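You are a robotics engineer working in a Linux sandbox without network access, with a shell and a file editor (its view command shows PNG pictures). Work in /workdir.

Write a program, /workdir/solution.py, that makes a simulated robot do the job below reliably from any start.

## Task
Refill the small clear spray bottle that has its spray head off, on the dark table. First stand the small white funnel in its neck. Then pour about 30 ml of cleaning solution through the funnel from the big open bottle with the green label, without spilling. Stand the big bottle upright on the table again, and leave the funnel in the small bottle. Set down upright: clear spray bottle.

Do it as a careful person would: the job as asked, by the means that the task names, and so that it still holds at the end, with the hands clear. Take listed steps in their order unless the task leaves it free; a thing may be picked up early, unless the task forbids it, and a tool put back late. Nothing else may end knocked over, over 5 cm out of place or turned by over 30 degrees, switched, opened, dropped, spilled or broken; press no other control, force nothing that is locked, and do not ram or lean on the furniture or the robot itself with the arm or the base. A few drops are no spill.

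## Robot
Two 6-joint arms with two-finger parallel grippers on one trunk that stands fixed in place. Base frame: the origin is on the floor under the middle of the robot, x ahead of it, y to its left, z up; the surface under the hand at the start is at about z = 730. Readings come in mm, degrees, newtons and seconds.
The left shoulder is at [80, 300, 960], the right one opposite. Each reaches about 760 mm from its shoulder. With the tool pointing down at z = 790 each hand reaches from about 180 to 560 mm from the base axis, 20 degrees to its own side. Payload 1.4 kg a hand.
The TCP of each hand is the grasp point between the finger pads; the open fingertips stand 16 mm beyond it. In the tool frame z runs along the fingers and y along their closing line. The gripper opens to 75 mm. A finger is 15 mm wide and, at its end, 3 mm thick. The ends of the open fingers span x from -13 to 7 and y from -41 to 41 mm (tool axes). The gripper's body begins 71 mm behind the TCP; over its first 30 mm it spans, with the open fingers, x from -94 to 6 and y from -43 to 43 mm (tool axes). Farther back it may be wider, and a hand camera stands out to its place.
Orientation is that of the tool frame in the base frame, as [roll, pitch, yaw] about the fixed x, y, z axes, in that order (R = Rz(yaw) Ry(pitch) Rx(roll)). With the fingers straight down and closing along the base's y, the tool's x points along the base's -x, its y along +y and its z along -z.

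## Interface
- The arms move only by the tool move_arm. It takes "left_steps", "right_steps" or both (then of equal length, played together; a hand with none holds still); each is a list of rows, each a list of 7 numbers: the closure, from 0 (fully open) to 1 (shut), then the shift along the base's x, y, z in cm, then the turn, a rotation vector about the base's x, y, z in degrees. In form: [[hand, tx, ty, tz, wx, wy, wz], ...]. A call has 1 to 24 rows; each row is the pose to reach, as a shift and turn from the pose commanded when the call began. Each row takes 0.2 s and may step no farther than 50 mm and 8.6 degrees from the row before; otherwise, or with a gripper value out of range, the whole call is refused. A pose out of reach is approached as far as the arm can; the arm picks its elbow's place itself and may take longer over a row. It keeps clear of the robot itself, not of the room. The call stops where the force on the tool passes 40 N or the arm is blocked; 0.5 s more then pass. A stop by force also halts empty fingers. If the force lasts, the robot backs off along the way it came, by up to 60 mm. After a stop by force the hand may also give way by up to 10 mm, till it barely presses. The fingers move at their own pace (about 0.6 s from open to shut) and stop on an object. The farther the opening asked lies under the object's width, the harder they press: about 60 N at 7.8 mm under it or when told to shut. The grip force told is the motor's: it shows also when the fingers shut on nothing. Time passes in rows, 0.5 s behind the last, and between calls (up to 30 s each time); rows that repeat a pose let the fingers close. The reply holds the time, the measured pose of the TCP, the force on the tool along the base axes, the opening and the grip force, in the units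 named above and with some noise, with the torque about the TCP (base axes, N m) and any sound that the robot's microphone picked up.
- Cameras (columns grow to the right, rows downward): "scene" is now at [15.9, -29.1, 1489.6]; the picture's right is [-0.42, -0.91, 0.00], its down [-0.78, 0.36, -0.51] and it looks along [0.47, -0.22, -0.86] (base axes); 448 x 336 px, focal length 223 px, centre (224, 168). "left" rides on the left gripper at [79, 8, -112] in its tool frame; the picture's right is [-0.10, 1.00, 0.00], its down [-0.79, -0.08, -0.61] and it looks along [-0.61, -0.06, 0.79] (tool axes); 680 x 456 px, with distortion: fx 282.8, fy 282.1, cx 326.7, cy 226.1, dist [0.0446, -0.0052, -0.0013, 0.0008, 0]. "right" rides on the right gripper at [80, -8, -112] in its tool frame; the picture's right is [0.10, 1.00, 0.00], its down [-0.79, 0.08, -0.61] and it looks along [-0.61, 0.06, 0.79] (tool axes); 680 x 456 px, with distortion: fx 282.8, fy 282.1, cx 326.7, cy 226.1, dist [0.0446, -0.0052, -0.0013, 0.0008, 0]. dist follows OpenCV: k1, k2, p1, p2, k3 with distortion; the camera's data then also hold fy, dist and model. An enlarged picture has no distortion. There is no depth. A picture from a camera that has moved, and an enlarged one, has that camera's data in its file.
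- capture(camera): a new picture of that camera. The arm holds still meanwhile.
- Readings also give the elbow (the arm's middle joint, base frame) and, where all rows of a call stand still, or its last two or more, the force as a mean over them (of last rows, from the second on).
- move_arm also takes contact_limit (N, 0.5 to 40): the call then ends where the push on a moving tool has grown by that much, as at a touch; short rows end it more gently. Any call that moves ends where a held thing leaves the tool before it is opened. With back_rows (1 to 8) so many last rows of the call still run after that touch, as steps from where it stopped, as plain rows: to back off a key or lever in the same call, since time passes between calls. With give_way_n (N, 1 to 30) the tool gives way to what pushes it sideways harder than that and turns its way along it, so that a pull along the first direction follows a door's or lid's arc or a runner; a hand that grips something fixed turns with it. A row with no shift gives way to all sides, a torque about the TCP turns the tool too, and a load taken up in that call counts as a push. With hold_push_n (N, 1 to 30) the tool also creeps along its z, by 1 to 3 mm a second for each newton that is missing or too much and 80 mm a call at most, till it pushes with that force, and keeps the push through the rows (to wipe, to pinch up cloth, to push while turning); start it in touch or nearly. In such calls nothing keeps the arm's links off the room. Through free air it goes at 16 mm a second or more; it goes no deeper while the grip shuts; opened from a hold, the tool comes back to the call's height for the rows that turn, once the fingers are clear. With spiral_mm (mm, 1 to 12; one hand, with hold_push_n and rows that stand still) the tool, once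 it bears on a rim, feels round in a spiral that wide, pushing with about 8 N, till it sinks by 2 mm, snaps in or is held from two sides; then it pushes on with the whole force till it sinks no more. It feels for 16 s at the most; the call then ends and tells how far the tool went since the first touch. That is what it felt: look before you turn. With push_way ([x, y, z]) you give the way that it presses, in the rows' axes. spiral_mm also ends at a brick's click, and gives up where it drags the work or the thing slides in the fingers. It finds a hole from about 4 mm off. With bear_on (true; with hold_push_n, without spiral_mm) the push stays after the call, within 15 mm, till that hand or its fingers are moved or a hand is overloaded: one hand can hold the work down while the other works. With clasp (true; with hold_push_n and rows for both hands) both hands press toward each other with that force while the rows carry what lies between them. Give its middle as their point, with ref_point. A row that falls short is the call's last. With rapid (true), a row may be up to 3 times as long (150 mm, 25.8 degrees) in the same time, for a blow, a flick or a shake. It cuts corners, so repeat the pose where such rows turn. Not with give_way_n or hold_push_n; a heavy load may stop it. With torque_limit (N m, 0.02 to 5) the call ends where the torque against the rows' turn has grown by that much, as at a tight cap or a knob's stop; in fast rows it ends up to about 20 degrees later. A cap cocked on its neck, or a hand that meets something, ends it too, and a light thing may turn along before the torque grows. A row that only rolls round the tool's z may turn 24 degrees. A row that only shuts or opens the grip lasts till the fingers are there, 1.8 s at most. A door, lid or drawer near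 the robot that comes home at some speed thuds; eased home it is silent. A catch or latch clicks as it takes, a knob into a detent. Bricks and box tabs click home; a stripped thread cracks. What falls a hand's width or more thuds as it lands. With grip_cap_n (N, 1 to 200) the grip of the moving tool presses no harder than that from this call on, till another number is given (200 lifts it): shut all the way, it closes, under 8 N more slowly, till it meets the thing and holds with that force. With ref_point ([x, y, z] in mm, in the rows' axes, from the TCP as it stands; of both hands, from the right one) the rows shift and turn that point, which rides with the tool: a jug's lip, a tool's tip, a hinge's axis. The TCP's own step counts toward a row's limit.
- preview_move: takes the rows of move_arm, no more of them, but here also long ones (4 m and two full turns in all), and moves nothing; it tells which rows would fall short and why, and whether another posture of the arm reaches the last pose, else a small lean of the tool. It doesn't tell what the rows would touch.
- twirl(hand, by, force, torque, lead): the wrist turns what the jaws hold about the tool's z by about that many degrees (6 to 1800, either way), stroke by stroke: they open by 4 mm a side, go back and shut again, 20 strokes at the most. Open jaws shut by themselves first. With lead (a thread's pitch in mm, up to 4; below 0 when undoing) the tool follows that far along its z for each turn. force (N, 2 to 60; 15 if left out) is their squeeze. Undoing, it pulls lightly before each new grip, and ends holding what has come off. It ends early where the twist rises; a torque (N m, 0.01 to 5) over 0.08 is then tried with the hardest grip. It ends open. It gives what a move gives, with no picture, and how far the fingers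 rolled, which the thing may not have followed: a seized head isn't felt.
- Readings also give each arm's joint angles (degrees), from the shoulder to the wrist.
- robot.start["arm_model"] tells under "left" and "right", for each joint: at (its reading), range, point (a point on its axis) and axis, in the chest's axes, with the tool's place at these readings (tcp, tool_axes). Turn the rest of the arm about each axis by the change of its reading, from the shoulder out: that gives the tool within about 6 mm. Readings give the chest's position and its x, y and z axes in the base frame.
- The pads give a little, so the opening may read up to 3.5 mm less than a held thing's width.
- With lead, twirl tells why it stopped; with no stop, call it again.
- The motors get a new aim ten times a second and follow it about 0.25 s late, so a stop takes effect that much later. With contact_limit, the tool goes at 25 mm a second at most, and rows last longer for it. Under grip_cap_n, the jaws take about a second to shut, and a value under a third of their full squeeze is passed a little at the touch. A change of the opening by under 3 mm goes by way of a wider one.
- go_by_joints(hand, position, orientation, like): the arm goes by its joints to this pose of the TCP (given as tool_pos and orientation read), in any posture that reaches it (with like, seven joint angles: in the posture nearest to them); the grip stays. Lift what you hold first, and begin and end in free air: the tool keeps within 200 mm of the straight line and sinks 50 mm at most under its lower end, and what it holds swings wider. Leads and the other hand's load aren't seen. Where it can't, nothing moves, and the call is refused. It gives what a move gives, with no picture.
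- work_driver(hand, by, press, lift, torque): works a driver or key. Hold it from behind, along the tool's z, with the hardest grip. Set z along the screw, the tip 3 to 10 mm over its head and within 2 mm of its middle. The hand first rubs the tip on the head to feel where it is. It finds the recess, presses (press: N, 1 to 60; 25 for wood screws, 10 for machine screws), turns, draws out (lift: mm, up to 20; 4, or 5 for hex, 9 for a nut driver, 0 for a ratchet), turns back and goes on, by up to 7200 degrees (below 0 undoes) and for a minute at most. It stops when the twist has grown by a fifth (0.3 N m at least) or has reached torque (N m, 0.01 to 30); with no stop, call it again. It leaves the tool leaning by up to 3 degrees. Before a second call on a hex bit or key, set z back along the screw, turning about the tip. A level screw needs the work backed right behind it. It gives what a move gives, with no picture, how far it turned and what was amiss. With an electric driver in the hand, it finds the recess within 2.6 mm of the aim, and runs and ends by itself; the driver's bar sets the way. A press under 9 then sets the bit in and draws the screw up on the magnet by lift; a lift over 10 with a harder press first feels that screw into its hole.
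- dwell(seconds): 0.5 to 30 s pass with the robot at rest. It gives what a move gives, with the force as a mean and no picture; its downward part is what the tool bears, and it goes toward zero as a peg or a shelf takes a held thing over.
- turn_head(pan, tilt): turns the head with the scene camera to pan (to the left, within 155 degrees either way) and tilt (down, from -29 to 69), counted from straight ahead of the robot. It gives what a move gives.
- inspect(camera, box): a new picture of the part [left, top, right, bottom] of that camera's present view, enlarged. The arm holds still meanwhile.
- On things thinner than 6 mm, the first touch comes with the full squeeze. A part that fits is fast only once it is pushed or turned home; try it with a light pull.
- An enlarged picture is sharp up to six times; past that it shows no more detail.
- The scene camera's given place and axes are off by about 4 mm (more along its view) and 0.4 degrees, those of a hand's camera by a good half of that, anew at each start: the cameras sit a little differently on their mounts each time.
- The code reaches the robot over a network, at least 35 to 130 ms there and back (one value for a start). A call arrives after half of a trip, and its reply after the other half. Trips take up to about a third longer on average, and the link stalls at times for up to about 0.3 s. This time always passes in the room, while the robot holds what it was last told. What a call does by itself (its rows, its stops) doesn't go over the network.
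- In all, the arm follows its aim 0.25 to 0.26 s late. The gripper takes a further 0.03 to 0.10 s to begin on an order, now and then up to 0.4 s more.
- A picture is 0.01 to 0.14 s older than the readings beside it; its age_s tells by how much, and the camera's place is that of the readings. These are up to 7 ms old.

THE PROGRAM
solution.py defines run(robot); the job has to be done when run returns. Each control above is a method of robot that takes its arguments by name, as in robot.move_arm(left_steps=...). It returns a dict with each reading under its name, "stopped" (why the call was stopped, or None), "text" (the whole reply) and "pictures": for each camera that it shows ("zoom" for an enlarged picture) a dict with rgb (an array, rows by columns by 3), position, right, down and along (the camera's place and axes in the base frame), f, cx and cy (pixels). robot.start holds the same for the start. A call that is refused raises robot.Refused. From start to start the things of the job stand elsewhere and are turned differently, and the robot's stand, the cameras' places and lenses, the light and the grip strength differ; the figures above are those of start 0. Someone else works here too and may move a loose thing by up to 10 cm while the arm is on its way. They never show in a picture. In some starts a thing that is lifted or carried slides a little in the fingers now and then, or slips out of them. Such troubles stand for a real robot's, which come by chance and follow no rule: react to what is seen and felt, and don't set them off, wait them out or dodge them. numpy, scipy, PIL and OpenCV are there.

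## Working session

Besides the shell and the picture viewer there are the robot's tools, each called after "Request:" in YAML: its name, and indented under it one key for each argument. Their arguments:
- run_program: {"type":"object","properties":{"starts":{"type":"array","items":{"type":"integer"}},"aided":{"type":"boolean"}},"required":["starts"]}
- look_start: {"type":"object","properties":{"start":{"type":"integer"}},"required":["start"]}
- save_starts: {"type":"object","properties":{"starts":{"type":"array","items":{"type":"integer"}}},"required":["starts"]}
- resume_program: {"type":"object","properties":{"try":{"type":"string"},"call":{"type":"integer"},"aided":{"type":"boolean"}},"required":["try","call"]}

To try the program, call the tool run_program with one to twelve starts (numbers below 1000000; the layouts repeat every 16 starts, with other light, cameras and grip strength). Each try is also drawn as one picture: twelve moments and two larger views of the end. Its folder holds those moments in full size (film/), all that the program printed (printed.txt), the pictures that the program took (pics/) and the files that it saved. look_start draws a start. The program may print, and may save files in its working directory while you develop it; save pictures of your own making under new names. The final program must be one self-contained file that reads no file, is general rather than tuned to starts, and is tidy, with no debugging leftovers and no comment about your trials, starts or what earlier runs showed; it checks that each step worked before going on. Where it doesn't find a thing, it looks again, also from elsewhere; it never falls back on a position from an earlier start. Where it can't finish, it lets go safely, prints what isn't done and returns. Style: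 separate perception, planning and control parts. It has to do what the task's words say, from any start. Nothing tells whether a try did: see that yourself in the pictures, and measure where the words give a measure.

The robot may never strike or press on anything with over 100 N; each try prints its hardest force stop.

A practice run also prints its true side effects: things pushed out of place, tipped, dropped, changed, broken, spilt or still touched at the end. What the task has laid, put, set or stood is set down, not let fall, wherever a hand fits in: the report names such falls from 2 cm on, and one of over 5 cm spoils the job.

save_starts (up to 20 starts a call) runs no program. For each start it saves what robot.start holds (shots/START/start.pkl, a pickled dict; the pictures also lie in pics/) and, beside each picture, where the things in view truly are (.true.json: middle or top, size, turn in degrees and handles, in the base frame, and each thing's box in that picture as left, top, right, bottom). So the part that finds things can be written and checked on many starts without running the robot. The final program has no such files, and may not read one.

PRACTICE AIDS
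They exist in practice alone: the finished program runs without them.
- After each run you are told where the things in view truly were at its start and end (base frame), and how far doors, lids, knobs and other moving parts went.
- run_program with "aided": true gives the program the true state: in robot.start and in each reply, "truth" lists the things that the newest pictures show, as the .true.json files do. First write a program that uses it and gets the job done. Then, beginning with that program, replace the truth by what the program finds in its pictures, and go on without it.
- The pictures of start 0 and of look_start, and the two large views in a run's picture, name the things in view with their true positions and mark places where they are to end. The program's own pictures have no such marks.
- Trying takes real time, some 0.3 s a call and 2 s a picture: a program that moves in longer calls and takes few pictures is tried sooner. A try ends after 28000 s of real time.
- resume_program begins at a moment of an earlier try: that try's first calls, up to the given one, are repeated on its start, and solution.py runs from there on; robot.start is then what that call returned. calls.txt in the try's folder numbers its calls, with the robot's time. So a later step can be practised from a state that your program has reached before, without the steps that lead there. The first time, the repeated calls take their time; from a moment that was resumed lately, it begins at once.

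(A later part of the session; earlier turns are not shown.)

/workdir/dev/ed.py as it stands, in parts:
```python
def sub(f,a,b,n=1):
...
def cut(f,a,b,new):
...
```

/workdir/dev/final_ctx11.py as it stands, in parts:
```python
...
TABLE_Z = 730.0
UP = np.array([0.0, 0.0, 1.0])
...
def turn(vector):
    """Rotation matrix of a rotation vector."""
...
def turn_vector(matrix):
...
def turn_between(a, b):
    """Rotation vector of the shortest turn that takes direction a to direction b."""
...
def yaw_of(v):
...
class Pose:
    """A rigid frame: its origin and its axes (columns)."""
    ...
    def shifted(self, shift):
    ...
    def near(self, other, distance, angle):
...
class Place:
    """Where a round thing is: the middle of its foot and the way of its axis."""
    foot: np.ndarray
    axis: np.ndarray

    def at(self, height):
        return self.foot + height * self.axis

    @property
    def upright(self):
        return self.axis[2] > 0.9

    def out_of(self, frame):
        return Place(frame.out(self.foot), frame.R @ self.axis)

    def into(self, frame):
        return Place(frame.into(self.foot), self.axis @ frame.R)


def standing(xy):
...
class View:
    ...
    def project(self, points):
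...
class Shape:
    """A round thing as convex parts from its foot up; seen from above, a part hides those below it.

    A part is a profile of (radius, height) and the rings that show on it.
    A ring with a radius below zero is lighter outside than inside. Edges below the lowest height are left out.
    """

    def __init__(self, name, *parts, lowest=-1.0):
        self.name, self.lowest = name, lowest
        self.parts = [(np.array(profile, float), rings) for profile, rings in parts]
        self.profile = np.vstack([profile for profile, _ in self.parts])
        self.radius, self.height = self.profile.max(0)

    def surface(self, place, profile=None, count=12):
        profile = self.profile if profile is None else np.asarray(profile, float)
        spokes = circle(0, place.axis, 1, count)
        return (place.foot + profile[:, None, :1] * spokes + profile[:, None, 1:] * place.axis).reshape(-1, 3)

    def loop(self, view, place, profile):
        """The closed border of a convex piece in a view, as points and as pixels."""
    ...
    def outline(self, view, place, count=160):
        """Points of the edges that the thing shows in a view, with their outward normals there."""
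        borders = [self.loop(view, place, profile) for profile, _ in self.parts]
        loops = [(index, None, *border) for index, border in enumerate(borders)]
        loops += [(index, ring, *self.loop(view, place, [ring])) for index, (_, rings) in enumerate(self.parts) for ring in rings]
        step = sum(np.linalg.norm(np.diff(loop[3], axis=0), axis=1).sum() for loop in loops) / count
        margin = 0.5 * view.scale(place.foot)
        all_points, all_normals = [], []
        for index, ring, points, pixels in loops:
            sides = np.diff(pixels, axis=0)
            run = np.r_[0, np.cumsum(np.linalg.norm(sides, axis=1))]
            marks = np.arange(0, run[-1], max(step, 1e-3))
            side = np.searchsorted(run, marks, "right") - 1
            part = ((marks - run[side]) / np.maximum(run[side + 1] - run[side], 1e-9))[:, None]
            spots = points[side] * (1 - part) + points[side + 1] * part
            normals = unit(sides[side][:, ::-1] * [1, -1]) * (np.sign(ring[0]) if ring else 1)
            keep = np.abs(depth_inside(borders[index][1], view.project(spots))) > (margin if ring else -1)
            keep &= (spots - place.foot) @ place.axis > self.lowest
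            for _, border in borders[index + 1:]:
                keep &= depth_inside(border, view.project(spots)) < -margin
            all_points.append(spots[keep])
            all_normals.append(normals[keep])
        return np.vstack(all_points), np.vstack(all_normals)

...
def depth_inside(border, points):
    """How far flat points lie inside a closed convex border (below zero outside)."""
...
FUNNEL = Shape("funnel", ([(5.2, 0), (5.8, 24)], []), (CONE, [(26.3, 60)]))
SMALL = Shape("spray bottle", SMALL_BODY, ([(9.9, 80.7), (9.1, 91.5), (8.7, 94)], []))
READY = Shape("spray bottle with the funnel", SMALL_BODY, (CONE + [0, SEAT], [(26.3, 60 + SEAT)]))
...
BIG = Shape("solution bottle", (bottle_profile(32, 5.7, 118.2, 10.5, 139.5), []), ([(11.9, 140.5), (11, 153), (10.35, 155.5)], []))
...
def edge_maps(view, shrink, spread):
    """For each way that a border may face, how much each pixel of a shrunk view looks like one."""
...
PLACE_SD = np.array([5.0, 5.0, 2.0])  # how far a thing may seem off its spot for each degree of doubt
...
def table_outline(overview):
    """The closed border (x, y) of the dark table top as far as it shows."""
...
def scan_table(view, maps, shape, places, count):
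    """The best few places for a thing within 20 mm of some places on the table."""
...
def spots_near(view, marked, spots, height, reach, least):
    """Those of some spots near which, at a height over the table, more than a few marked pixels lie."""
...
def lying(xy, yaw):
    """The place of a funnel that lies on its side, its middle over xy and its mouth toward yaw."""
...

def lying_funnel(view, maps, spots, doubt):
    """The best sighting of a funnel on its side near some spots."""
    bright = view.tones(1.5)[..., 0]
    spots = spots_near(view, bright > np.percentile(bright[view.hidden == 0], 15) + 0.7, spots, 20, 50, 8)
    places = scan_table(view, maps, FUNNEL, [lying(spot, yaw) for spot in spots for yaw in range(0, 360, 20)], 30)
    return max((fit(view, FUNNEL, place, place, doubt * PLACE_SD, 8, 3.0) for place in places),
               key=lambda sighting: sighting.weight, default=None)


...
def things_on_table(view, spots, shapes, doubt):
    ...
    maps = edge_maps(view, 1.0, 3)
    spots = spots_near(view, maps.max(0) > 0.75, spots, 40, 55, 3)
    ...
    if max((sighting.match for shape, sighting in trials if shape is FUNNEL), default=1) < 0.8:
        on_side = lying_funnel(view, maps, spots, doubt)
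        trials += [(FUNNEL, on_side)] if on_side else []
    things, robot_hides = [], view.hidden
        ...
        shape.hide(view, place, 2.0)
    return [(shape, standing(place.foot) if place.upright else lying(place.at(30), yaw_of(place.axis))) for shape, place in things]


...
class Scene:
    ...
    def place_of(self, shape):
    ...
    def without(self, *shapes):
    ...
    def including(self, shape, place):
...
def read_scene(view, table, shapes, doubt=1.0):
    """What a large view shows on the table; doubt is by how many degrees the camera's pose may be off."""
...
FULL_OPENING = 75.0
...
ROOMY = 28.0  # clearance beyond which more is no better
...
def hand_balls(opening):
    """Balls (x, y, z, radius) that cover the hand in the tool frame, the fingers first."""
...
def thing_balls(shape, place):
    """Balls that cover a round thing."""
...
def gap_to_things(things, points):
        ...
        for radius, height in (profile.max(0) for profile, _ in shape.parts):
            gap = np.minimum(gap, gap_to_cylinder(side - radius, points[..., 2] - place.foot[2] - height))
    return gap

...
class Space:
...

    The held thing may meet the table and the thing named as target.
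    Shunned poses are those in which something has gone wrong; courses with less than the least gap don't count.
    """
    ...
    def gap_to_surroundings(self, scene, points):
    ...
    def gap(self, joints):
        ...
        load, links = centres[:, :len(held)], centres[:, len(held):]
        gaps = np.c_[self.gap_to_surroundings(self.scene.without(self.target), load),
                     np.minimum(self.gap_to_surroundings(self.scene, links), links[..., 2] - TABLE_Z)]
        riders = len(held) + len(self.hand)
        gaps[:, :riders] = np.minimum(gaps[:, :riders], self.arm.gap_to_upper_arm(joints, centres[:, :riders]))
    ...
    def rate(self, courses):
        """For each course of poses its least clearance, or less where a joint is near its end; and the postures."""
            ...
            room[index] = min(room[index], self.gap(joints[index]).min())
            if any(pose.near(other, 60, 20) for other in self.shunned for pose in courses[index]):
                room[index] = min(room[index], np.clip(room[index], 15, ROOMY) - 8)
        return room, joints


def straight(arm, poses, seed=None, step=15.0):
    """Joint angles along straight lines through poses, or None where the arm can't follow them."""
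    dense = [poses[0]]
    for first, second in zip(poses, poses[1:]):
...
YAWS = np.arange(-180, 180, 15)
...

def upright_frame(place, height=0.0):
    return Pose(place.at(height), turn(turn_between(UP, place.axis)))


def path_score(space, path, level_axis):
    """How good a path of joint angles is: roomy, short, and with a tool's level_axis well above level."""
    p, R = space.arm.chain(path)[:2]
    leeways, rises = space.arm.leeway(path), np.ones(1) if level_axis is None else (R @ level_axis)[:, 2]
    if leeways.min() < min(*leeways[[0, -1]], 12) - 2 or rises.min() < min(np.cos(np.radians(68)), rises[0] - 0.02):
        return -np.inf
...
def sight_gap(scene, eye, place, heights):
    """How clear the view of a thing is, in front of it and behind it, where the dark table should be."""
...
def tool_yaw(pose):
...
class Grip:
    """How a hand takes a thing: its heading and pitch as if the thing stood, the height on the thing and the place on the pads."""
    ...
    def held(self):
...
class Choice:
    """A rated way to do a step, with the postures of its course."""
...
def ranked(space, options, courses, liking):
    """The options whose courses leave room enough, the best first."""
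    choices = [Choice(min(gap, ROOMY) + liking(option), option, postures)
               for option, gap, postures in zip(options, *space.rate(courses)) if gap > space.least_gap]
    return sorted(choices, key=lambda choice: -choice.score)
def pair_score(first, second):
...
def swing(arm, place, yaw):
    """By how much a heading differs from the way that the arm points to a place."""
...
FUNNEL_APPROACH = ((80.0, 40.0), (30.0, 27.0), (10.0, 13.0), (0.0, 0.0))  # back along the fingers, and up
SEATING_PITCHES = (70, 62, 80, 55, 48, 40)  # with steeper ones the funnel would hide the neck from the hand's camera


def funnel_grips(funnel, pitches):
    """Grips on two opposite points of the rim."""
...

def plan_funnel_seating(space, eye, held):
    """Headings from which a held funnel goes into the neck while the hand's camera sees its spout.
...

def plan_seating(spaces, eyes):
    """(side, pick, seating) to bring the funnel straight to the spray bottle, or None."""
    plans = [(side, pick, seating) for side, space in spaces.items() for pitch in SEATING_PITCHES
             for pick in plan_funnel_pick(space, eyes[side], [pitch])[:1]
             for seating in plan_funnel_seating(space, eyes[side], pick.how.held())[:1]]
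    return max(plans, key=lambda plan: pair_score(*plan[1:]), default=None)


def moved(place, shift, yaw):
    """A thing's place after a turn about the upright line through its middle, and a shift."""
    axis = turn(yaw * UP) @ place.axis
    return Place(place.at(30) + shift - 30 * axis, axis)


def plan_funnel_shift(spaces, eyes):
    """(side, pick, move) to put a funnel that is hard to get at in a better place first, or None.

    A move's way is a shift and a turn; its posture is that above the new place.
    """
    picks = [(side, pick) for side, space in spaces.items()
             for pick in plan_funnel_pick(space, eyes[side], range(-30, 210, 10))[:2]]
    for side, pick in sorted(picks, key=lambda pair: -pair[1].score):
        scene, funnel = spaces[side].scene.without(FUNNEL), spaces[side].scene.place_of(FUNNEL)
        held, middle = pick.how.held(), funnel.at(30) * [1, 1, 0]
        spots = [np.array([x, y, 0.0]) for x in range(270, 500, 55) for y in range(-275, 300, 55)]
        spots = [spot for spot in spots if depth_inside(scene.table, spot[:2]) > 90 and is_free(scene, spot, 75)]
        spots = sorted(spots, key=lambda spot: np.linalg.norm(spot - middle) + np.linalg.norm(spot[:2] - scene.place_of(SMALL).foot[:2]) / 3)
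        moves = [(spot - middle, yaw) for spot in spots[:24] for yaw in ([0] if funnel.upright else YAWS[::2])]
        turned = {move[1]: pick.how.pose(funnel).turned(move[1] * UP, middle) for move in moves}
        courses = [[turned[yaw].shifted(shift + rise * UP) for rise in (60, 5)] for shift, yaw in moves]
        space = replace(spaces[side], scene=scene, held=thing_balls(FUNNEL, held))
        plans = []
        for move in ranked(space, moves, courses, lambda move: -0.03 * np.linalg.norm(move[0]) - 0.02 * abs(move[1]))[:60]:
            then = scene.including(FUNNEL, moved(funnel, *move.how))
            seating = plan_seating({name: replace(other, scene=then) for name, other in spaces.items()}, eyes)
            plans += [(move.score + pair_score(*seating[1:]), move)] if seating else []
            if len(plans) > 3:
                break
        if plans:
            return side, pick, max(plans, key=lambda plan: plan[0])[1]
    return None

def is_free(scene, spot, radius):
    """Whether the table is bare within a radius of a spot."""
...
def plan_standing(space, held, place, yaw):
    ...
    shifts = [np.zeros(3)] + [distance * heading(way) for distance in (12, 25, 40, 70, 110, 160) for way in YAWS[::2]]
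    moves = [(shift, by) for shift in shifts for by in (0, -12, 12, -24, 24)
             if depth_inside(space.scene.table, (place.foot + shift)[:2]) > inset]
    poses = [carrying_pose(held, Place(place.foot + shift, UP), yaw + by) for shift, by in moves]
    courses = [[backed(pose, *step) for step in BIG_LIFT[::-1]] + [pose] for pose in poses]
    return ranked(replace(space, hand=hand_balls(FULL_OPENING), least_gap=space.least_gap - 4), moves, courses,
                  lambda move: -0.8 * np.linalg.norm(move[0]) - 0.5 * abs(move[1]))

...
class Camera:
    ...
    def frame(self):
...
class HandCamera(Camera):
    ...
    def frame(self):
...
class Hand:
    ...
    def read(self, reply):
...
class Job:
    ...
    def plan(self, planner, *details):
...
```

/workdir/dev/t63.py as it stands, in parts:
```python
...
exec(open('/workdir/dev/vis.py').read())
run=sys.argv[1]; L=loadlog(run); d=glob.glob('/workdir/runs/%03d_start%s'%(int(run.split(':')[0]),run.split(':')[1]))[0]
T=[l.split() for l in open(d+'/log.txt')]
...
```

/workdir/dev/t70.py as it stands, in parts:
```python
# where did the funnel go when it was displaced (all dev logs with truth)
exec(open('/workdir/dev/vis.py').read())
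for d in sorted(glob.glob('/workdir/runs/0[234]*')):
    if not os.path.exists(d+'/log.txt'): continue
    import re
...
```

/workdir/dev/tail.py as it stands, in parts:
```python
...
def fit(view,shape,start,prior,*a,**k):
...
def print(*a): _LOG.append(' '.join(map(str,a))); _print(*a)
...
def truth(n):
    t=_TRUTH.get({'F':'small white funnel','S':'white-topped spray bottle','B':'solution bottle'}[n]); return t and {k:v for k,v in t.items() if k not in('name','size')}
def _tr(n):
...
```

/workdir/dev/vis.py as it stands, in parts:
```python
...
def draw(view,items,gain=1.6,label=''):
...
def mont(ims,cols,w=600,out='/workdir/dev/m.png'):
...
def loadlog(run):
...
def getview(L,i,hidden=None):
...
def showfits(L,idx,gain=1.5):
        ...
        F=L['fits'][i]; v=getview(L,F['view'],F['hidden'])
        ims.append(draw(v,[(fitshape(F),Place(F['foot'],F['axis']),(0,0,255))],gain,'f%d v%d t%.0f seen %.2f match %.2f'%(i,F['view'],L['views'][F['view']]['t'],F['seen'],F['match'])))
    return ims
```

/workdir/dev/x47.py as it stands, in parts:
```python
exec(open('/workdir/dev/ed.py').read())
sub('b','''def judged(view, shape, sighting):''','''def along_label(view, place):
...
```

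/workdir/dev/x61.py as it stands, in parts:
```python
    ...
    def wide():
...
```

View /workdir/dev/m.png

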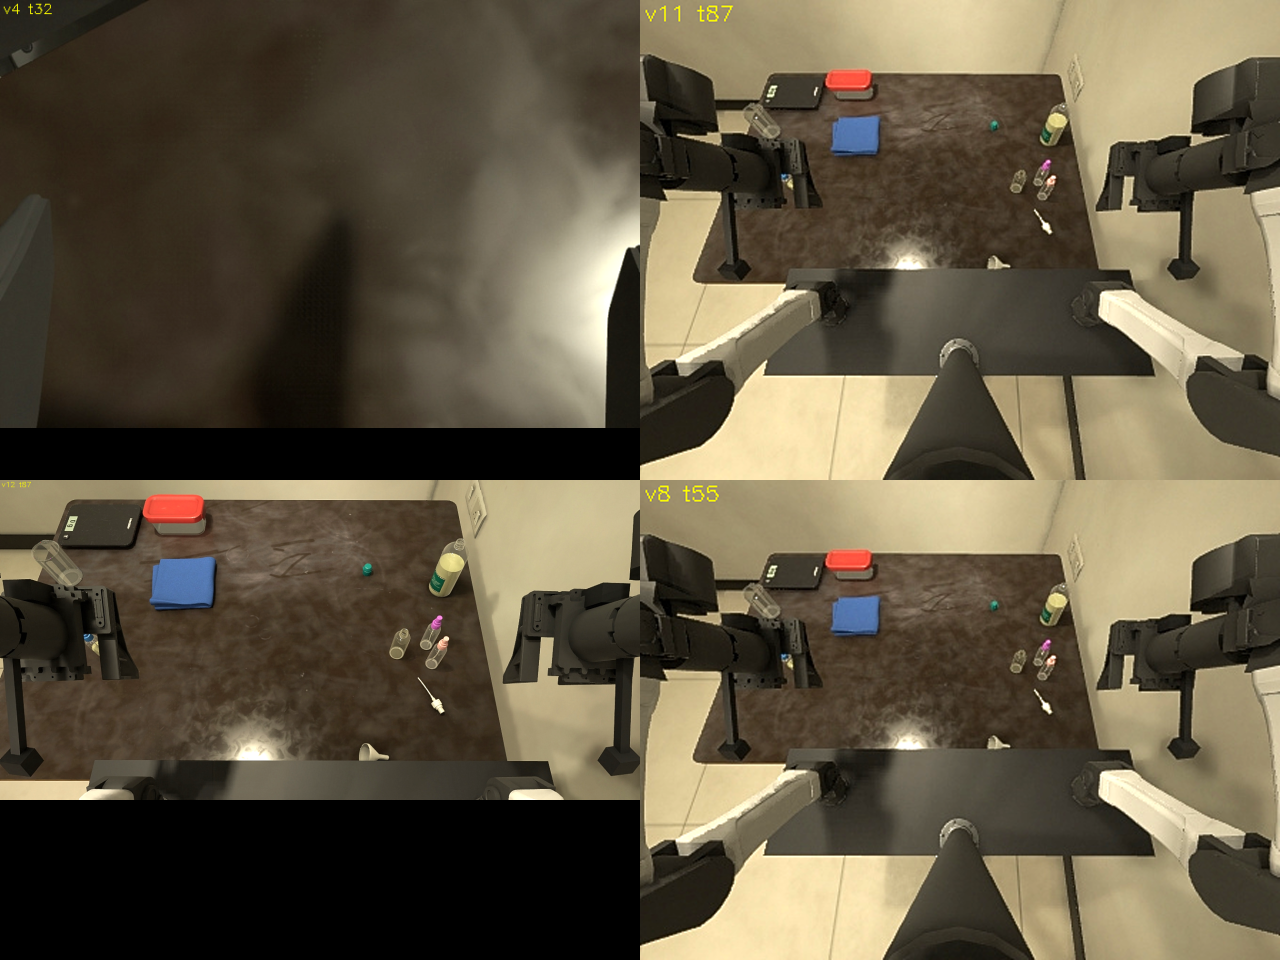

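```bash
cd /workdir; cat dev/ed.py
cat > /tmp/e.py <<'EOF'
exec(open('/workdir/dev/ed.py').read())
sub('a_head','''    def out_of(self, frame):
        return Place(''','''    @property
    def upturned(self):
        return self.axis[2] < -0.7

    def out_of(self, frame):
        return Place(''')
sub('b_fit','''    A part is a profile of (radius, height) and the rings that show on it.
''','''    A part is a profile of (radius, height) and the rings that show on it from above.
''')
sub('b_fit','''        loops += [(index, ring, *self.loop(view, place, [ring])) for index, (_, rings) in enumerate(self.parts) for ring in rings]
''','''        loops += [(index, ring, *self.loop(view, place, [ring])) for index, (_, rings) in enumerate(self.parts)
                  for ring in rings if (view.frame.p - place.foot) @ place.axis > ring[1]]
''')
sub('b_fit','''    def surface(self, place, profile=None, count=12):
''','''    def width(self, height):
        return 2 * np.interp(height, self.profile[:, 1], self.profile[:, 0])

    def surface(self, place, profile=None, count=12):
''')
sub('c_survey','''def lying_funnel(view, maps, spots, doubt):
    """The best sighting of a funnel on its side near some spots."""''','''def on_its_mouth(xy):
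    return Place(np.array([xy[0], xy[1], TABLE_Z + FUNNEL.height]), -UP)


def at_rest(place):
    """The nearest place in which a thing can rest on the table."""
    if place.upturned:
        return on_its_mouth(place.at(FUNNEL.height))
    return standing(place.foot) if place.upright else lying(place.at(30), yaw_of(place.axis))


def fallen_funnel(view, maps, spots, doubt):
    """The best sighting of a funnel on its side or on its mouth near some spots."""''')
sub('c_survey','''range(0, 360, 20)], 30)
''','''range(0, 360, 20)], 30)
    places += scan_table(view, maps, FUNNEL, map(on_its_mouth, spots), 4)
''')
sub('c_survey','''        on_side = lying_funnel(view, maps, spots, doubt)
        trials += [(FUNNEL, on_side)] if on_side else []''','''        fallen = fallen_funnel(view, maps, spots, doubt)
        trials += [(FUNNEL, fallen)] if fallen else []''')
sub('c_survey','''[(shape, standing(place.foot) if place.upright else lying(place.at(30), yaw_of(place.axis))) for shape, place in things]''','''[(shape, at_rest(place)) for shape, place in things]''')
EOF
python3 /tmp/e.py
cat > dev/t72.py <<'EOF'
# survey replay on logged panoramas where the funnel isn't upright on the table: t72.py run:start ...
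exec(open('/workdir/dev/vis.py').read())
ims=[]
for run in sys.argv[1:]:
    L=loadlog(run); d=glob.glob('/workdir/runs/%03d_start%s'%(int(run.split(':')[0]),run.split(':')[1]))[0]
    table=table_outline(getview(L,0)); n=0
    for l in open(d+'/log.txt'):
        if ' survey ' not in l: continue
        vi=int(l.split()[3][1:])-1; F=[f for f in L['fits'] if f['view']==vi]
        if not F: continue
        tr=F[0]['truth'].get('small white funnel')
        if not tr or tr['tilt']<30 or n>1: continue
        n+=1; v=getview(L,vi,F[0]['hidden']); t0=time.time()
        maps=edge_maps(v,1.0,3); spots=np.stack(np.meshgrid(np.arange(130, 950, 40.0), np.arange(-900, 901, 40.0)), -1).reshape(-1, 2); spots=spots[depth_inside(table, spots) > -60]
        s=fallen_funnel(v,maps,spots_near(v, maps.max(0) > 0.75, spots, 40, 55, 3),1.0)
        sc=read_scene(v,table,(FUNNEL,SMALL,READY,BIG)); f=sc.place_of(FUNNEL)
        print(run,vi,'true',tr['centre'],tr['tilt'],'found',f and (f.at(30).round(),round(yaw_of(f.axis)),f.axis[2].round(2)),'seen %.2f match %.2f'%(s.seen,s.match),[a.name[:5] for a,b in sc.things],'%.0fs'%(time.time()-t0),flush=True)
        if f:
            v.hidden[:]=0; im=draw(v,[(FUNNEL,f,(0,0,255))],1.3); u=v.project(f.at(30)).astype(int); ims.append(np.ascontiguousarray(im[max(u[1]-70,0):u[1]+70,max(u[0]-70,0):u[0]+70]))
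mont(ims,6,220)
EOF
python3 dev/t72.py 44:186 44:185 44:173 44:178 44:183 44:190 40:144 40:146 39:143 38:129 38:132 37:124 35:105
```

```text
def sub(f,a,b,n=1):
    f=f if '/' in f else __import__('glob').glob('/workdir/src/%s_*.py'%f)[0]
    s=open(f).read(); assert a in s,(f,a); open(f,'w').write(s.replace(a,b) if n==0 else s.replace(a,b,n))
def cut(f,a,b,new):
    f=f if '/' in f else __import__('glob').glob('/workdir/src/%s_*.py'%f)[0]
    s=open(f).read(); i=s.index(a); j=s.index(b,i) if b else len(s); open(f,'w').write(s[:i]+new+s[j:])Traceback (most recent call last):
  File "/tmp/e.py", line 2, in <module>
    sub('a_head','''    def out_of(self, frame):
    ~~~^^^^^^^^^^^^^^^^^^^^^^^^^^^^^^^^^^^^^^^^^
            return Place(''','''    @property
            ^^^^^^^^^^^^^^^^^^^^^^^^^^^^^^^^^
    ...<3 lines>...
        def out_of(self, frame):
        ^^^^^^^^^^^^^^^^^^^^^^^^
            return Place(''')
            ^^^^^^^^^^^^^^^^^
  File "<string>", line 2, in sub
IndexError: list index out of range
Traceback (most recent call last):
  File "/workdir/dev/t72.py", line 15, in <module>
    s=fallen_funnel(v,maps,spots_near(v, maps.max(0) > 0.75, spots, 40, 55, 3),1.0)
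      ^^^^^^^^^^^^^
NameError: name 'fallen_funnel' is not defined
```

View /workdir/dev/m.png

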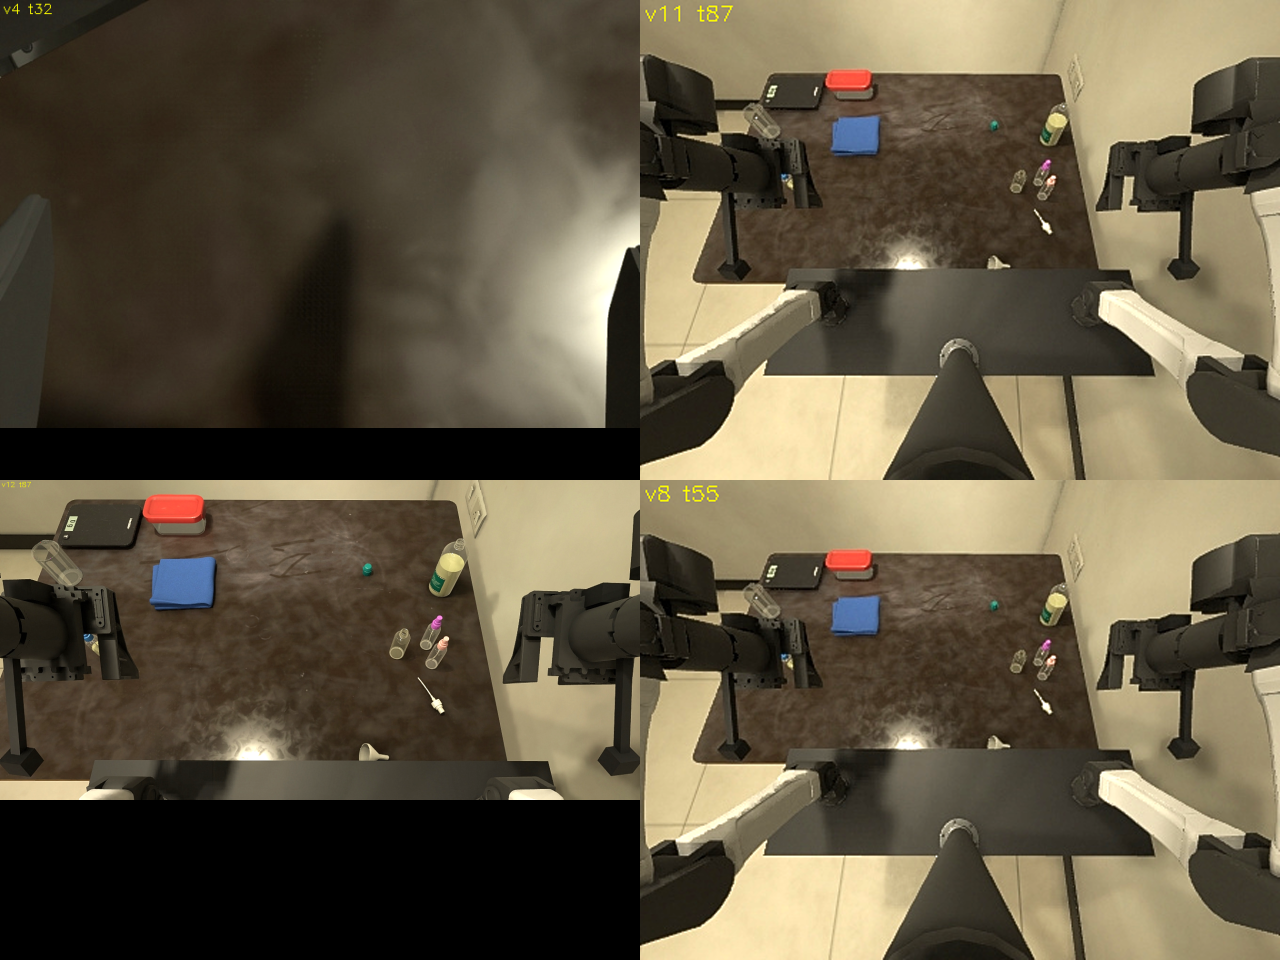

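```bash
cd /workdir; sed -i "s/sub('\([a-g]\)_[a-z]*'/sub('\1'/" /tmp/e.py; python3 /tmp/e.py && python3 dev/t72.py 44:186 44:185 44:173 44:178 44:183 44:190 40:144 40:146 39:143 38:129 38:132 37:124 35:105
```

```text
44:186 7 true [540.0, -25.0, 760.0] 180 found (array([538., -22., 760.]), -180, np.float64(-1.0)) seen 1.00 match 0.94 ['funne', 'spray', 'cappe', 'cappe', 'solut'] 13s
44:186 12 true [540.0, -25.0, 760.0] 180 found (array([538., -22., 760.]), -180, np.float64(-1.0)) seen 1.00 match 0.93 ['funne', 'cappe', 'spray', 'cappe', 'solut'] 12s
44:185 7 true [201.0, -123.0, 746.0] 69 found (array([ 213., -122.,  746.]), 90, np.float64(0.35)) seen 0.86 match 0.82 ['spray', 'cappe', 'cappe', 'solut', 'funne'] 15s
44:185 9 true [201.0, -123.0, 746.0] 69 found (array([ 213., -122.,  746.]), 89, np.float64(0.35)) seen 0.86 match 0.84 ['spray', 'cappe', 'cappe', 'solut', 'funne'] 15s
44:173 7 true [337.0, -117.0, 746.0] 69 found (array([ 329., -114.,  746.]), 73, np.float64(0.35)) seen 1.00 match 0.97 ['spray', 'funne', 'cappe', 'solut', 'cappe'] 14s
44:178 7 true [381.0, 89.0, 746.0] 69 found (array([375.,  89., 746.]), -149, np.float64(0.35)) seen 1.00 match 0.90 ['spray', 'solut', 'funne', 'cappe', 'cappe'] 14s
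44:183 7 true [318.0, -17.0, 746.0] 69 found (array([320., -13., 746.]), 123, np.float64(0.35)) seen 1.00 match 0.95 ['solut', 'funne', 'spray', 'cappe', 'cappe'] 17s
44:190 7 true [583.0, -98.0, 746.0] 69 found (array([576., -98., 746.]), -169, np.float64(0.35)) seen 1.00 match 0.89 ['spray', 'solut', 'cappe', 'funne', 'cappe'] 12s
44:190 17 true [502.0, -107.0, 745.0] 70 found (array([ 496., -108.,  746.]), 141, np.float64(0.35)) seen 1.00 match 0.88 ['spray', 'cappe', 'solut', 'funne', 'cappe'] 12s
40:144 7 true [523.0, -81.0, 745.0] 70 found (array([524., -80., 746.]), -179, np.float64(0.35)) seen 1.00 match 0.94 ['spray', 'cappe', 'funne', 'solut', 'cappe'] 12s
40:144 9 true [523.0, -81.0, 745.0] 70 found (array([524., -80., 746.]), -179, np.float64(0.35)) seen 1.00 match 0.94 ['spray', 'cappe', 'funne', 'solut', 'cappe'] 14s
40:146 7 true [185.0, 50.0, 746.0] 69 found (array([182.,  39., 746.]), -15, np.float64(0.35)) seen 0.55 match 0.95 ['spray', 'solut', 'cappe', 'cappe', 'funne'] 15s
39:143 7 true [487.0, -188.0, 746.0] 69 found (array([ 491., -195.,  746.]), -170, np.float64(0.35)) seen 1.00 match 0.97 ['solut', 'funne', 'cappe', 'cappe', 'spray'] 16s
39:143 19 true [488.0, -158.0, 745.0] 70 found (array([ 491., -164.,  746.]), 133, np.float64(0.35)) seen 1.00 match 0.94 ['solut', 'cappe', 'funne', 'spray', 'cappe'] 15s
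38:129 7 true [260.0, -282.0, 746.0] 69 found (array([ 260., -282.,  746.]), 58, np.float64(0.35)) seen 1.00 match 0.96 ['solut', 'funne', 'cappe', 'cappe', 'spray'] 17s
38:132 7 true [470.0, -19.0, 746.0] 69 found (array([448., -25., 760.]), -180, np.float64(-1.0)) seen 1.00 match 0.94 ['spray', 'solut', 'funne', 'cappe', 'cappe'] 16s
38:132 19 true [446.0, 9.0, 745.0] 70 found (array([437.,  -0., 746.]), 140, np.float64(0.35)) seen 1.00 match 0.89 ['spray', 'solut', 'cappe', 'cappe', 'funne'] 15s
37:124 7 true [430.0, 246.0, 746.0] 69 found (array([433., 253., 746.]), -141, np.float64(0.35)) seen 1.00 match 0.95 ['spray', 'solut', 'funne', 'cappe', 'cappe'] 11s
35:105 12 true [278.0, 27.0, 745.0] 70 found (array([277.,  26., 746.]), 2, np.float64(0.35)) seen 1.00 match 0.92 ['funne', 'spray', 'cappe', 'cappe', 'solut'] 14s
```

```bash
cd /workdir; cat > dev/t73.py <<'EOF'
exec(open('/workdir/dev/vis.py').read())
ims=[]
for run,vi in [('44:186',7),('44:186',12),('44:186',18),('38:132',7),('44:190',7),('40:144',7),('39:143',7),('44:178',7),('37:124',7)]:
    L=loadlog(run); F=[f for f in L['fits'] if f['view']==vi]; tr=F[0]['truth']['small white funnel']; v=getview(L,vi,F[0]['hidden'])
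    maps=edge_maps(v,1.0,3); spots=[np.array(tr['centre'][:2])+(a,b) for a in(-20,20,60) for b in(-20,20)]
    out=[]
    for places in ([lying(s,y) for s in spots for y in range(0,360,20)],[on_its_mouth(s) for s in spots]):
        s=max((fit(v,FUNNEL,p,p,PLACE_SD,8,3.0) for p in scan_table(v,maps,FUNNEL,places,10)),key=lambda s:s.weight); out.append('%.2f %s %s'%(s.match,s.place.at(30).round(),s.place.axis.round(2)))
    print(run,tr['tilt'],*out,sep=' | ')
    u=v.project(np.array(tr['centre'])).astype(int); v.hidden[:]=0; ims.append(np.ascontiguousarray(draw(v,[],1.0)[u[1]-60:u[1]+60,u[0]-60:u[0]+60]))
mont(ims,5,260)
EOF
python3 dev/t73.py
```

```text
44:186 | 180 | 0.65 [547. -22. 745.] [-0.94  0.03  0.33] | 0.94 [537. -22. 758.] [-0.02  0.01 -1.  ]
44:186 | 180 | 0.67 [548. -23. 745.] [-0.95  0.05  0.29] | 0.93 [537. -22. 758.] [-0.02  0.01 -1.  ]
44:186 | 180 | 0.66 [553. -17. 745.] [-0.96 -0.01  0.29] | 0.91 [542. -18. 759.] [-0.02  0.01 -1.  ]
38:132 | 69 | 0.90 [460. -27. 745.] [-0.94  0.11  0.33] | 0.93 [449. -27. 759.] [-0.05  0.05 -1.  ]
44:190 | 69 | 0.88 [576. -98. 745.] [-0.93 -0.19  0.3 ] | 0.59 [ 562. -108.  760.] [ 0.02 -0.05 -1.  ]
40:144 | 70 | 0.95 [524. -80. 745.] [-0.94 -0.02  0.34] | 0.73 [511. -84. 760.] [ 0.07  0.02 -1.  ]
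39:143 | 69 | 0.97 [ 490. -194.  745.] [-0.92 -0.17  0.34] | 0.54 [ 479. -205.  760.] [-0.01 -0.05 -1.  ]
44:178 | 69 | 0.90 [374.  88. 744.] [-0.8  -0.48  0.35] | 0.58 [365.  79. 760.] [-0.07 -0.08 -0.99]
37:124 | 69 | 0.95 [432. 253. 745.] [-0.73 -0.59  0.35] | 0.74 [426. 245. 759.] [ 0.   -0.01 -1.  ]
```

View /workdir/dev/m.png

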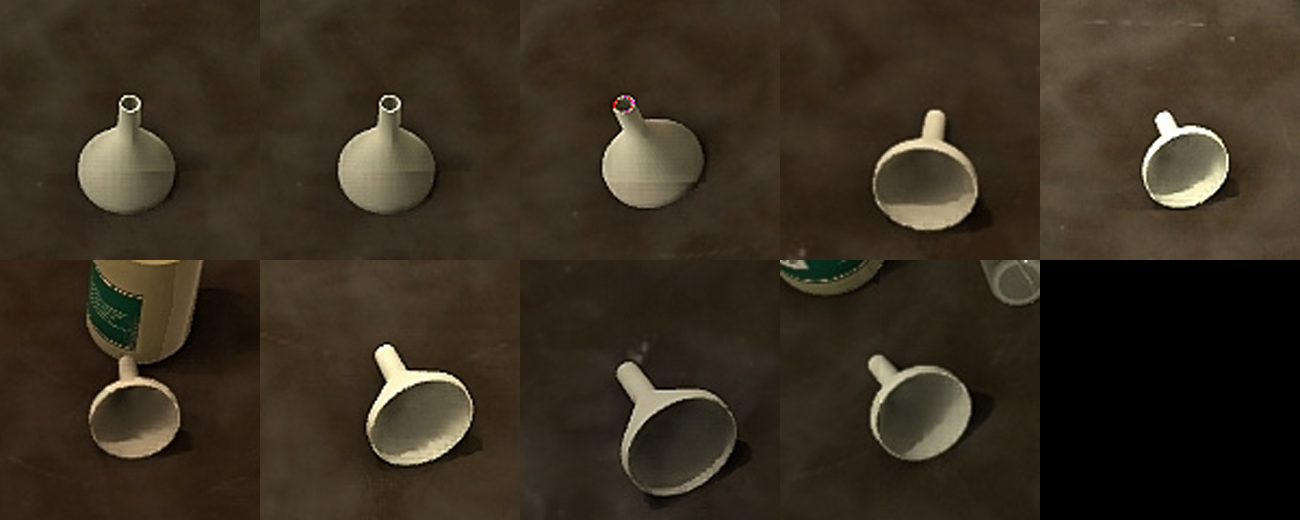

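```bash
cd /workdir; cat > /tmp/e.py <<'EOF'
exec(open('/workdir/dev/ed.py').read())
sub('c','''    """The best sighting of a funnel on its side or on its mouth near some spots."""''','''    """The best sighting of a funnel on its side or on its mouth near some spots.

    The two may show the same outline, the first with the rim's ring in it, so the second has to fit clearly better.
    """''')
sub('c','''               key=lambda sighting: sighting.weight, default=None)''','''               key=lambda sighting: sighting.weight - 0.13 * sighting.place.upturned, default=None)''')
# kinematics / space
sub('d','points[..., 2] - place.foot[2] - height))','points[..., 2] - TABLE_Z - height))')
sub('d','''    The held thing may meet the table and the thing named as target.
''','''    The held thing may meet the table and the thing named as target, and the fingertips may graze the table.
''')
sub('d','''        gaps = np.c_[self.gap_to_surroundings(self.scene.without(self.target), load),
                     np.minimum(self.gap_to_surroundings(self.scene, links), links[..., 2] - TABLE_Z)]
''','''        over_table = links[..., 2] - TABLE_Z + 8.0 * (radii[len(held):] < 6)
        gaps = np.c_[self.gap_to_surroundings(self.scene.without(self.target), load),
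                     np.minimum(self.gap_to_surroundings(self.scene, links), over_table)]
''')
sub('d','''            if any(pose.near(other, 60, 20) for other in self.shunned for pose in courses[index]):
                room[index] = min(room[index], np.clip(room[index], 15, ROOMY) - 8)
        return room, joints
''','''        return room, joints

    def failures(self, course):
        """How often something has gone wrong near a course."""
        return sum(any(pose.near(other, 60, 20) for pose in course) for other in self.shunned)
''')
sub('e','''    choices = [Choice(min(gap, ROOMY) + liking(option), option, postures)
               for option, gap, postures in zip(options, *space.rate(courses)) if gap > space.least_gap]''','''    choices = [Choice(min(gap, ROOMY) + liking(option) - 8 * space.failures(course), option, postures)
               for option, course, gap, postures in zip(options, courses, *space.rate(courses)) if gap > space.least_gap]''')
sub('e','''def upright_frame(place, height=0.0):
    return Pose(place.at(height), turn(turn_between(UP, place.axis)))
''','''def upright_frame(place, height=0.0):
    """A frame at a height on a thing, its z along the thing's axis."""
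    rest = turn([0, 180 * place.upturned, 0])
    return Pose(place.at(height), turn(turn_between(rest @ UP, place.axis)) @ rest)


def opening_round(width):
    return min(width + 23, FULL_OPENING)
''')
cut('e','def funnel_grips(','def plan_funnel_seating(','''def rim_grips(funnel, pitches):
    """Grips on two opposite points of the rim."""
    if funnel.upright:
        return [Grip(yaw, pitch, 57.0 if pitch < 90 else 61.0, (-4, 0, 0)) for pitch in pitches for yaw in YAWS]
    return [] if funnel.upturned else side_grips(funnel, pitches, 57.0, (-4, 0, 5))


def spout_grips(funnel):
    """Grips that take little room, but serve only to move the funnel."""
    if funnel.upturned:
        return [Grip(yaw, -pitch, 11.0, (-1, 0, 8)) for pitch in (35, 42, 50, 110, 118, 126) for yaw in YAWS]
    return [] if funnel.upright else side_grips(funnel, range(-30, 210, 10), 14.0, (-1, 0, 10))


def side_grips(funnel, pitches, height, pad):
    """Grips from above on a funnel that lies on its side."""
    return [Grip(yaw_of(funnel.axis) + roll, pitch, height, pad)
            for pitch in pitches for roll in np.array([-20, -10, 0, 10, 20]) + (0 if pitch < 90 else 180)]


def plan_funnel_pick(space, eye, grips):
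    """Rates some grips that are all equally wide."""
    if not grips:
        return []
    scene, funnel = space.scene.without(FUNNEL), space.scene.place_of(FUNNEL)
    courses = [[grip.pose(funnel, *step) for step in FUNNEL_APPROACH] for grip in grips]
    hand = hand_balls(opening_round(FUNNEL.width(grips[0].height)))
    return ranked(replace(space, scene=scene, hand=hand), grips, courses, lambda grip: (
        sight_gap(scene, grip.pose(funnel).out(eye), funnel, (10, 57))
        - 0.04 * swing(space.arm, funnel, tool_yaw(grip.pose(funnel)))))


''')
cut('e','def plan_seating(','def is_free(','''def plan_seating(spaces, eyes):
    """(side, pick, seating) to bring the funnel straight to the spray bottle, or None."""
    plans = [(side, replace(pick, score=pick.score - 0.25 * abs(pitch - 68)), seating)
             for side, space in spaces.items() for pitch in SEATING_PITCHES
             for pick in plan_funnel_pick(space, eyes[side], rim_grips(space.scene.place_of(FUNNEL), [pitch]))[:1]
             for seating in plan_funnel_seating(space, eyes[side], pick.how.held())[:1] if pick.score > HOPELESS]
    return max(plans, key=lambda plan: pair_score(*plan[1:]), default=None)


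def moved(place, shift, rotation):
    """A thing's place after a turn about its middle, and a shift."""
    axis = turn(rotation) @ place.axis
    return Place(place.at(30) + shift - 30 * axis, axis)


def funnel_turns(funnel, pose):
    """Turns with which a funnel, gripped in a pose, may be put down. One on its mouth is tipped past its balance."""
    if funnel.upright:
        return [np.zeros(3)]
    tips = (-TIPPING, TIPPING) if funnel.upturned else (0,)
    return [turn_vector(turn(yaw * UP) @ turn(tip * pose.R[:, 1])) for tip in tips for yaw in YAWS[::2]]


def plan_funnel_shift(spaces, eyes):
    """(side, pick, move) to put a funnel that is hard to get at in a better place first, or None.

    A move's way is a shift and a turn; its posture is that above the new place.
    """
    funnel, scene = spaces["left"].scene.place_of(FUNNEL), spaces["left"].scene.without(FUNNEL)
    picks = [(side, pick) for grips in (rim_grips(funnel, range(-30, 210, 10)), spout_grips(funnel))
             for side, space in spaces.items() for pick in plan_funnel_pick(space, eyes[side], grips)[:3]]
    middle = funnel.at(30) * [1, 1, 0]
    spots = [np.array([x, y, 0.0]) for x in range(270, 500, 55) for y in range(-275, 300, 55)]
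    spots = [spot for spot in spots if depth_inside(scene.table, spot[:2]) > 90 and is_free(scene, spot, 75)]
    spots = sorted(spots, key=lambda spot: np.linalg.norm(spot - middle) + np.linalg.norm(spot[:2] - scene.place_of(SMALL).foot[:2]) / 3)
    for side, pick in sorted(picks, key=lambda pair: -pair[1].score):
        pose = pick.how.pose(funnel)
        turned = [(rotation, pose.turned(rotation, funnel.at(30))) for rotation in funnel_turns(funnel, pose)]
        moves = [(spot - middle, rotation) for spot in spots[:24] for rotation, _ in turned]
        courses = [[end.shifted(spot - middle + rise * UP) for rise in (60, 5)] for spot in spots[:24] for _, end in turned]
        space = replace(spaces[side], scene=scene, held=thing_balls(FUNNEL, pick.how.held()))
        plans = []
        for move in ranked(space, moves, courses, lambda move: -np.linalg.norm(move, axis=1) @ (0.03, 0.02))[:60]:
            then = scene.including(FUNNEL, at_rest(moved(funnel, *move.how)))
            seating = plan_seating({name: replace(other, scene=then) for name, other in spaces.items()}, eyes)
            plans += [(move.score + pair_score(*seating[1:]), move)] if seating else []
            if len(plans) > 3:
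                break
        if plans:
            return side, pick, max(plans, key=lambda plan: plan[0])[1]
    return None


''')
sub('e','''would hide the neck from the hand's camera
''','''would hide the neck from the hand's camera
HOPELESS = -20.0  # the score of a pick that has failed again and again
TIPPING = 80.0  # a funnel that is tipped so far from its mouth has its middle as high as before
''')
sub('e','''    moves = [(shift, by) for shift in shifts for by in (0, -12, 12, -24, 24)
''','''    moves = [(shift, by * UP) for shift in shifts for by in (0, -12, 12, -24, 24)
''')
sub('e','yaw + by) for shift, by in moves]','yaw + rotation[2]) for shift, rotation in moves]')
sub('e','lambda move: -0.8 * np.linalg.norm(move[0]) - 0.5 * abs(move[1]))','lambda move: -np.linalg.norm(move, axis=1) @ (0.8, 0.5))')
EOF
python3 /tmp/e.py; sed -i 's/if p: o=.shift %s %s.%(p\[0\],g(p\[1\])); break/if p: o="shift %s %s -> %.0f %s"%(p[0],g(p[1]),p[2].score,np.round(p[2].how).tolist()); break/' dev/t71.py
export OMP_NUM_THREADS=1; grep -v "lg 6" dev/cov0.txt > /tmp/bad.txt; awk '{l=$0; gsub(/[\[\]]/,"")} $3<230 && /lg 6/ {print l}' dev/cov0.txt >> /tmp/bad.txt;  (timeout 560 python3 dev/t71.py 0 2 /tmp/bad.txt > /tmp/c0.txt &  timeout 560 python3 dev/t71.py 1 2 /tmp/bad.txt > /tmp/c1.txt; wait); cat /tmp/c0.txt /tmp/c1.txt | sort -n
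```

```text
6 0 [ 346. -135.] 90 lg 2 shift right 2(y80 p-30 h57) -> 7 [[89.0, 135.0, 0.0], [0.0, 0.0, -30.0]] 2s
9 0 [ 487. -118.] 169 lg -2 shift right 0(y369 p150 h57) -> 10 [[3.0, 118.0, 0.0], [0.0, 0.0, 60.0]] 3s
14 1 [ 223. -147.] 122 lg 6 shift right 14(y302 p190 h57) -> 24 [[102.0, 37.0, 0.0], [0.0, 0.0, 0.0]] 1s
15 1 [ 221. -226.] 91 lg 6 shift left 10(y271 p120 h14) -> 13 [[104.0, 61.0, 0.0], [0.0, 0.0, 0.0]] 1s
25 2 [204.  -6.] 151 lg 6 shift right 1(y331 p200 h57) -> 9 [[121.0, -104.0, 0.0], [0.0, 0.0, -30.0]] 1s
30 3 [474. 224.] -37 lg 6 shift left 3(y-27 p-20 h14) -> 6 [[-94.0, 51.0, 0.0], [0.0, 0.0, -60.0]] 2s
31 3 [424. 269.] -28 lg 6 shift left 8(y-18 p10 h14) -> 8 [[-44.0, 6.0, 0.0], [0.0, 0.0, -90.0]] 2s
44 4 [229.  14.] 105 lg 6 shift left 16(y295 p160 h57) -> 18 [[96.0, -69.0, 0.0], [0.0, 0.0, 0.0]] 2s
64 6 [189. -48.] -170 lg 6 shift right 1(y10 p190 h14) -> -3 [[301.0, 158.0, 0.0], [0.0, 0.0, -90.0]] 6s
68 6 [ 363. -144.] 37 lg 6 shift right 9(y27 p20 h14) -> 9 [[-38.0, 34.0, 0.0], [0.0, 0.0, 30.0]] 2s
73 7 [229. 161.] 163 lg -2 NONE 1s
74 7 [188.  93.] -128 lg 2 shift left -6(y-148 p-10 h14) -> -1 [[137.0, 17.0, 0.0], [0.0, 0.0, 30.0]] 2s
76 7 [210.  12.] -111 lg 6 shift right 5(y69 p170 h14) -> 13 [[115.0, -12.0, 0.0], [0.0, 0.0, 0.0]] 2s
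83 8 [197.  98.] -168 lg 6 shift left 0(y12 p190 h14) -> 11 [[128.0, -43.0, 0.0], [0.0, 0.0, 30.0]] 2s
92 9 [194. 114.] -138 lg 2 shift left -6(y22 p190 h57) -> 8 [[131.0, -4.0, 0.0], [0.0, 0.0, 0.0]] 2s
97 9 [181. -81.] 167 lg 6 shift right -3(y357 p190 h14) -> 3 [[144.0, 26.0, 0.0], [0.0, 0.0, -60.0]] 1s
118 11 [640. -32.] -45 lg 6 shift left 8(y-35 p-20 h14) -> 3 [[-150.0, -133.0, 0.0], [0.0, 0.0, -30.0]] 2s
128 12 [412. 125.] -41 lg 6 shift right 4(y149 p160 h14) -> 6 [[-87.0, -125.0, 0.0], [0.0, 0.0, 0.0]] 1s
147 15 [ 378. -316.] -133 lg 6 shift right 9(y47 p160 h14) -> 13 [[-53.0, 96.0, 0.0], [0.0, 0.0, 30.0]] 3s
```

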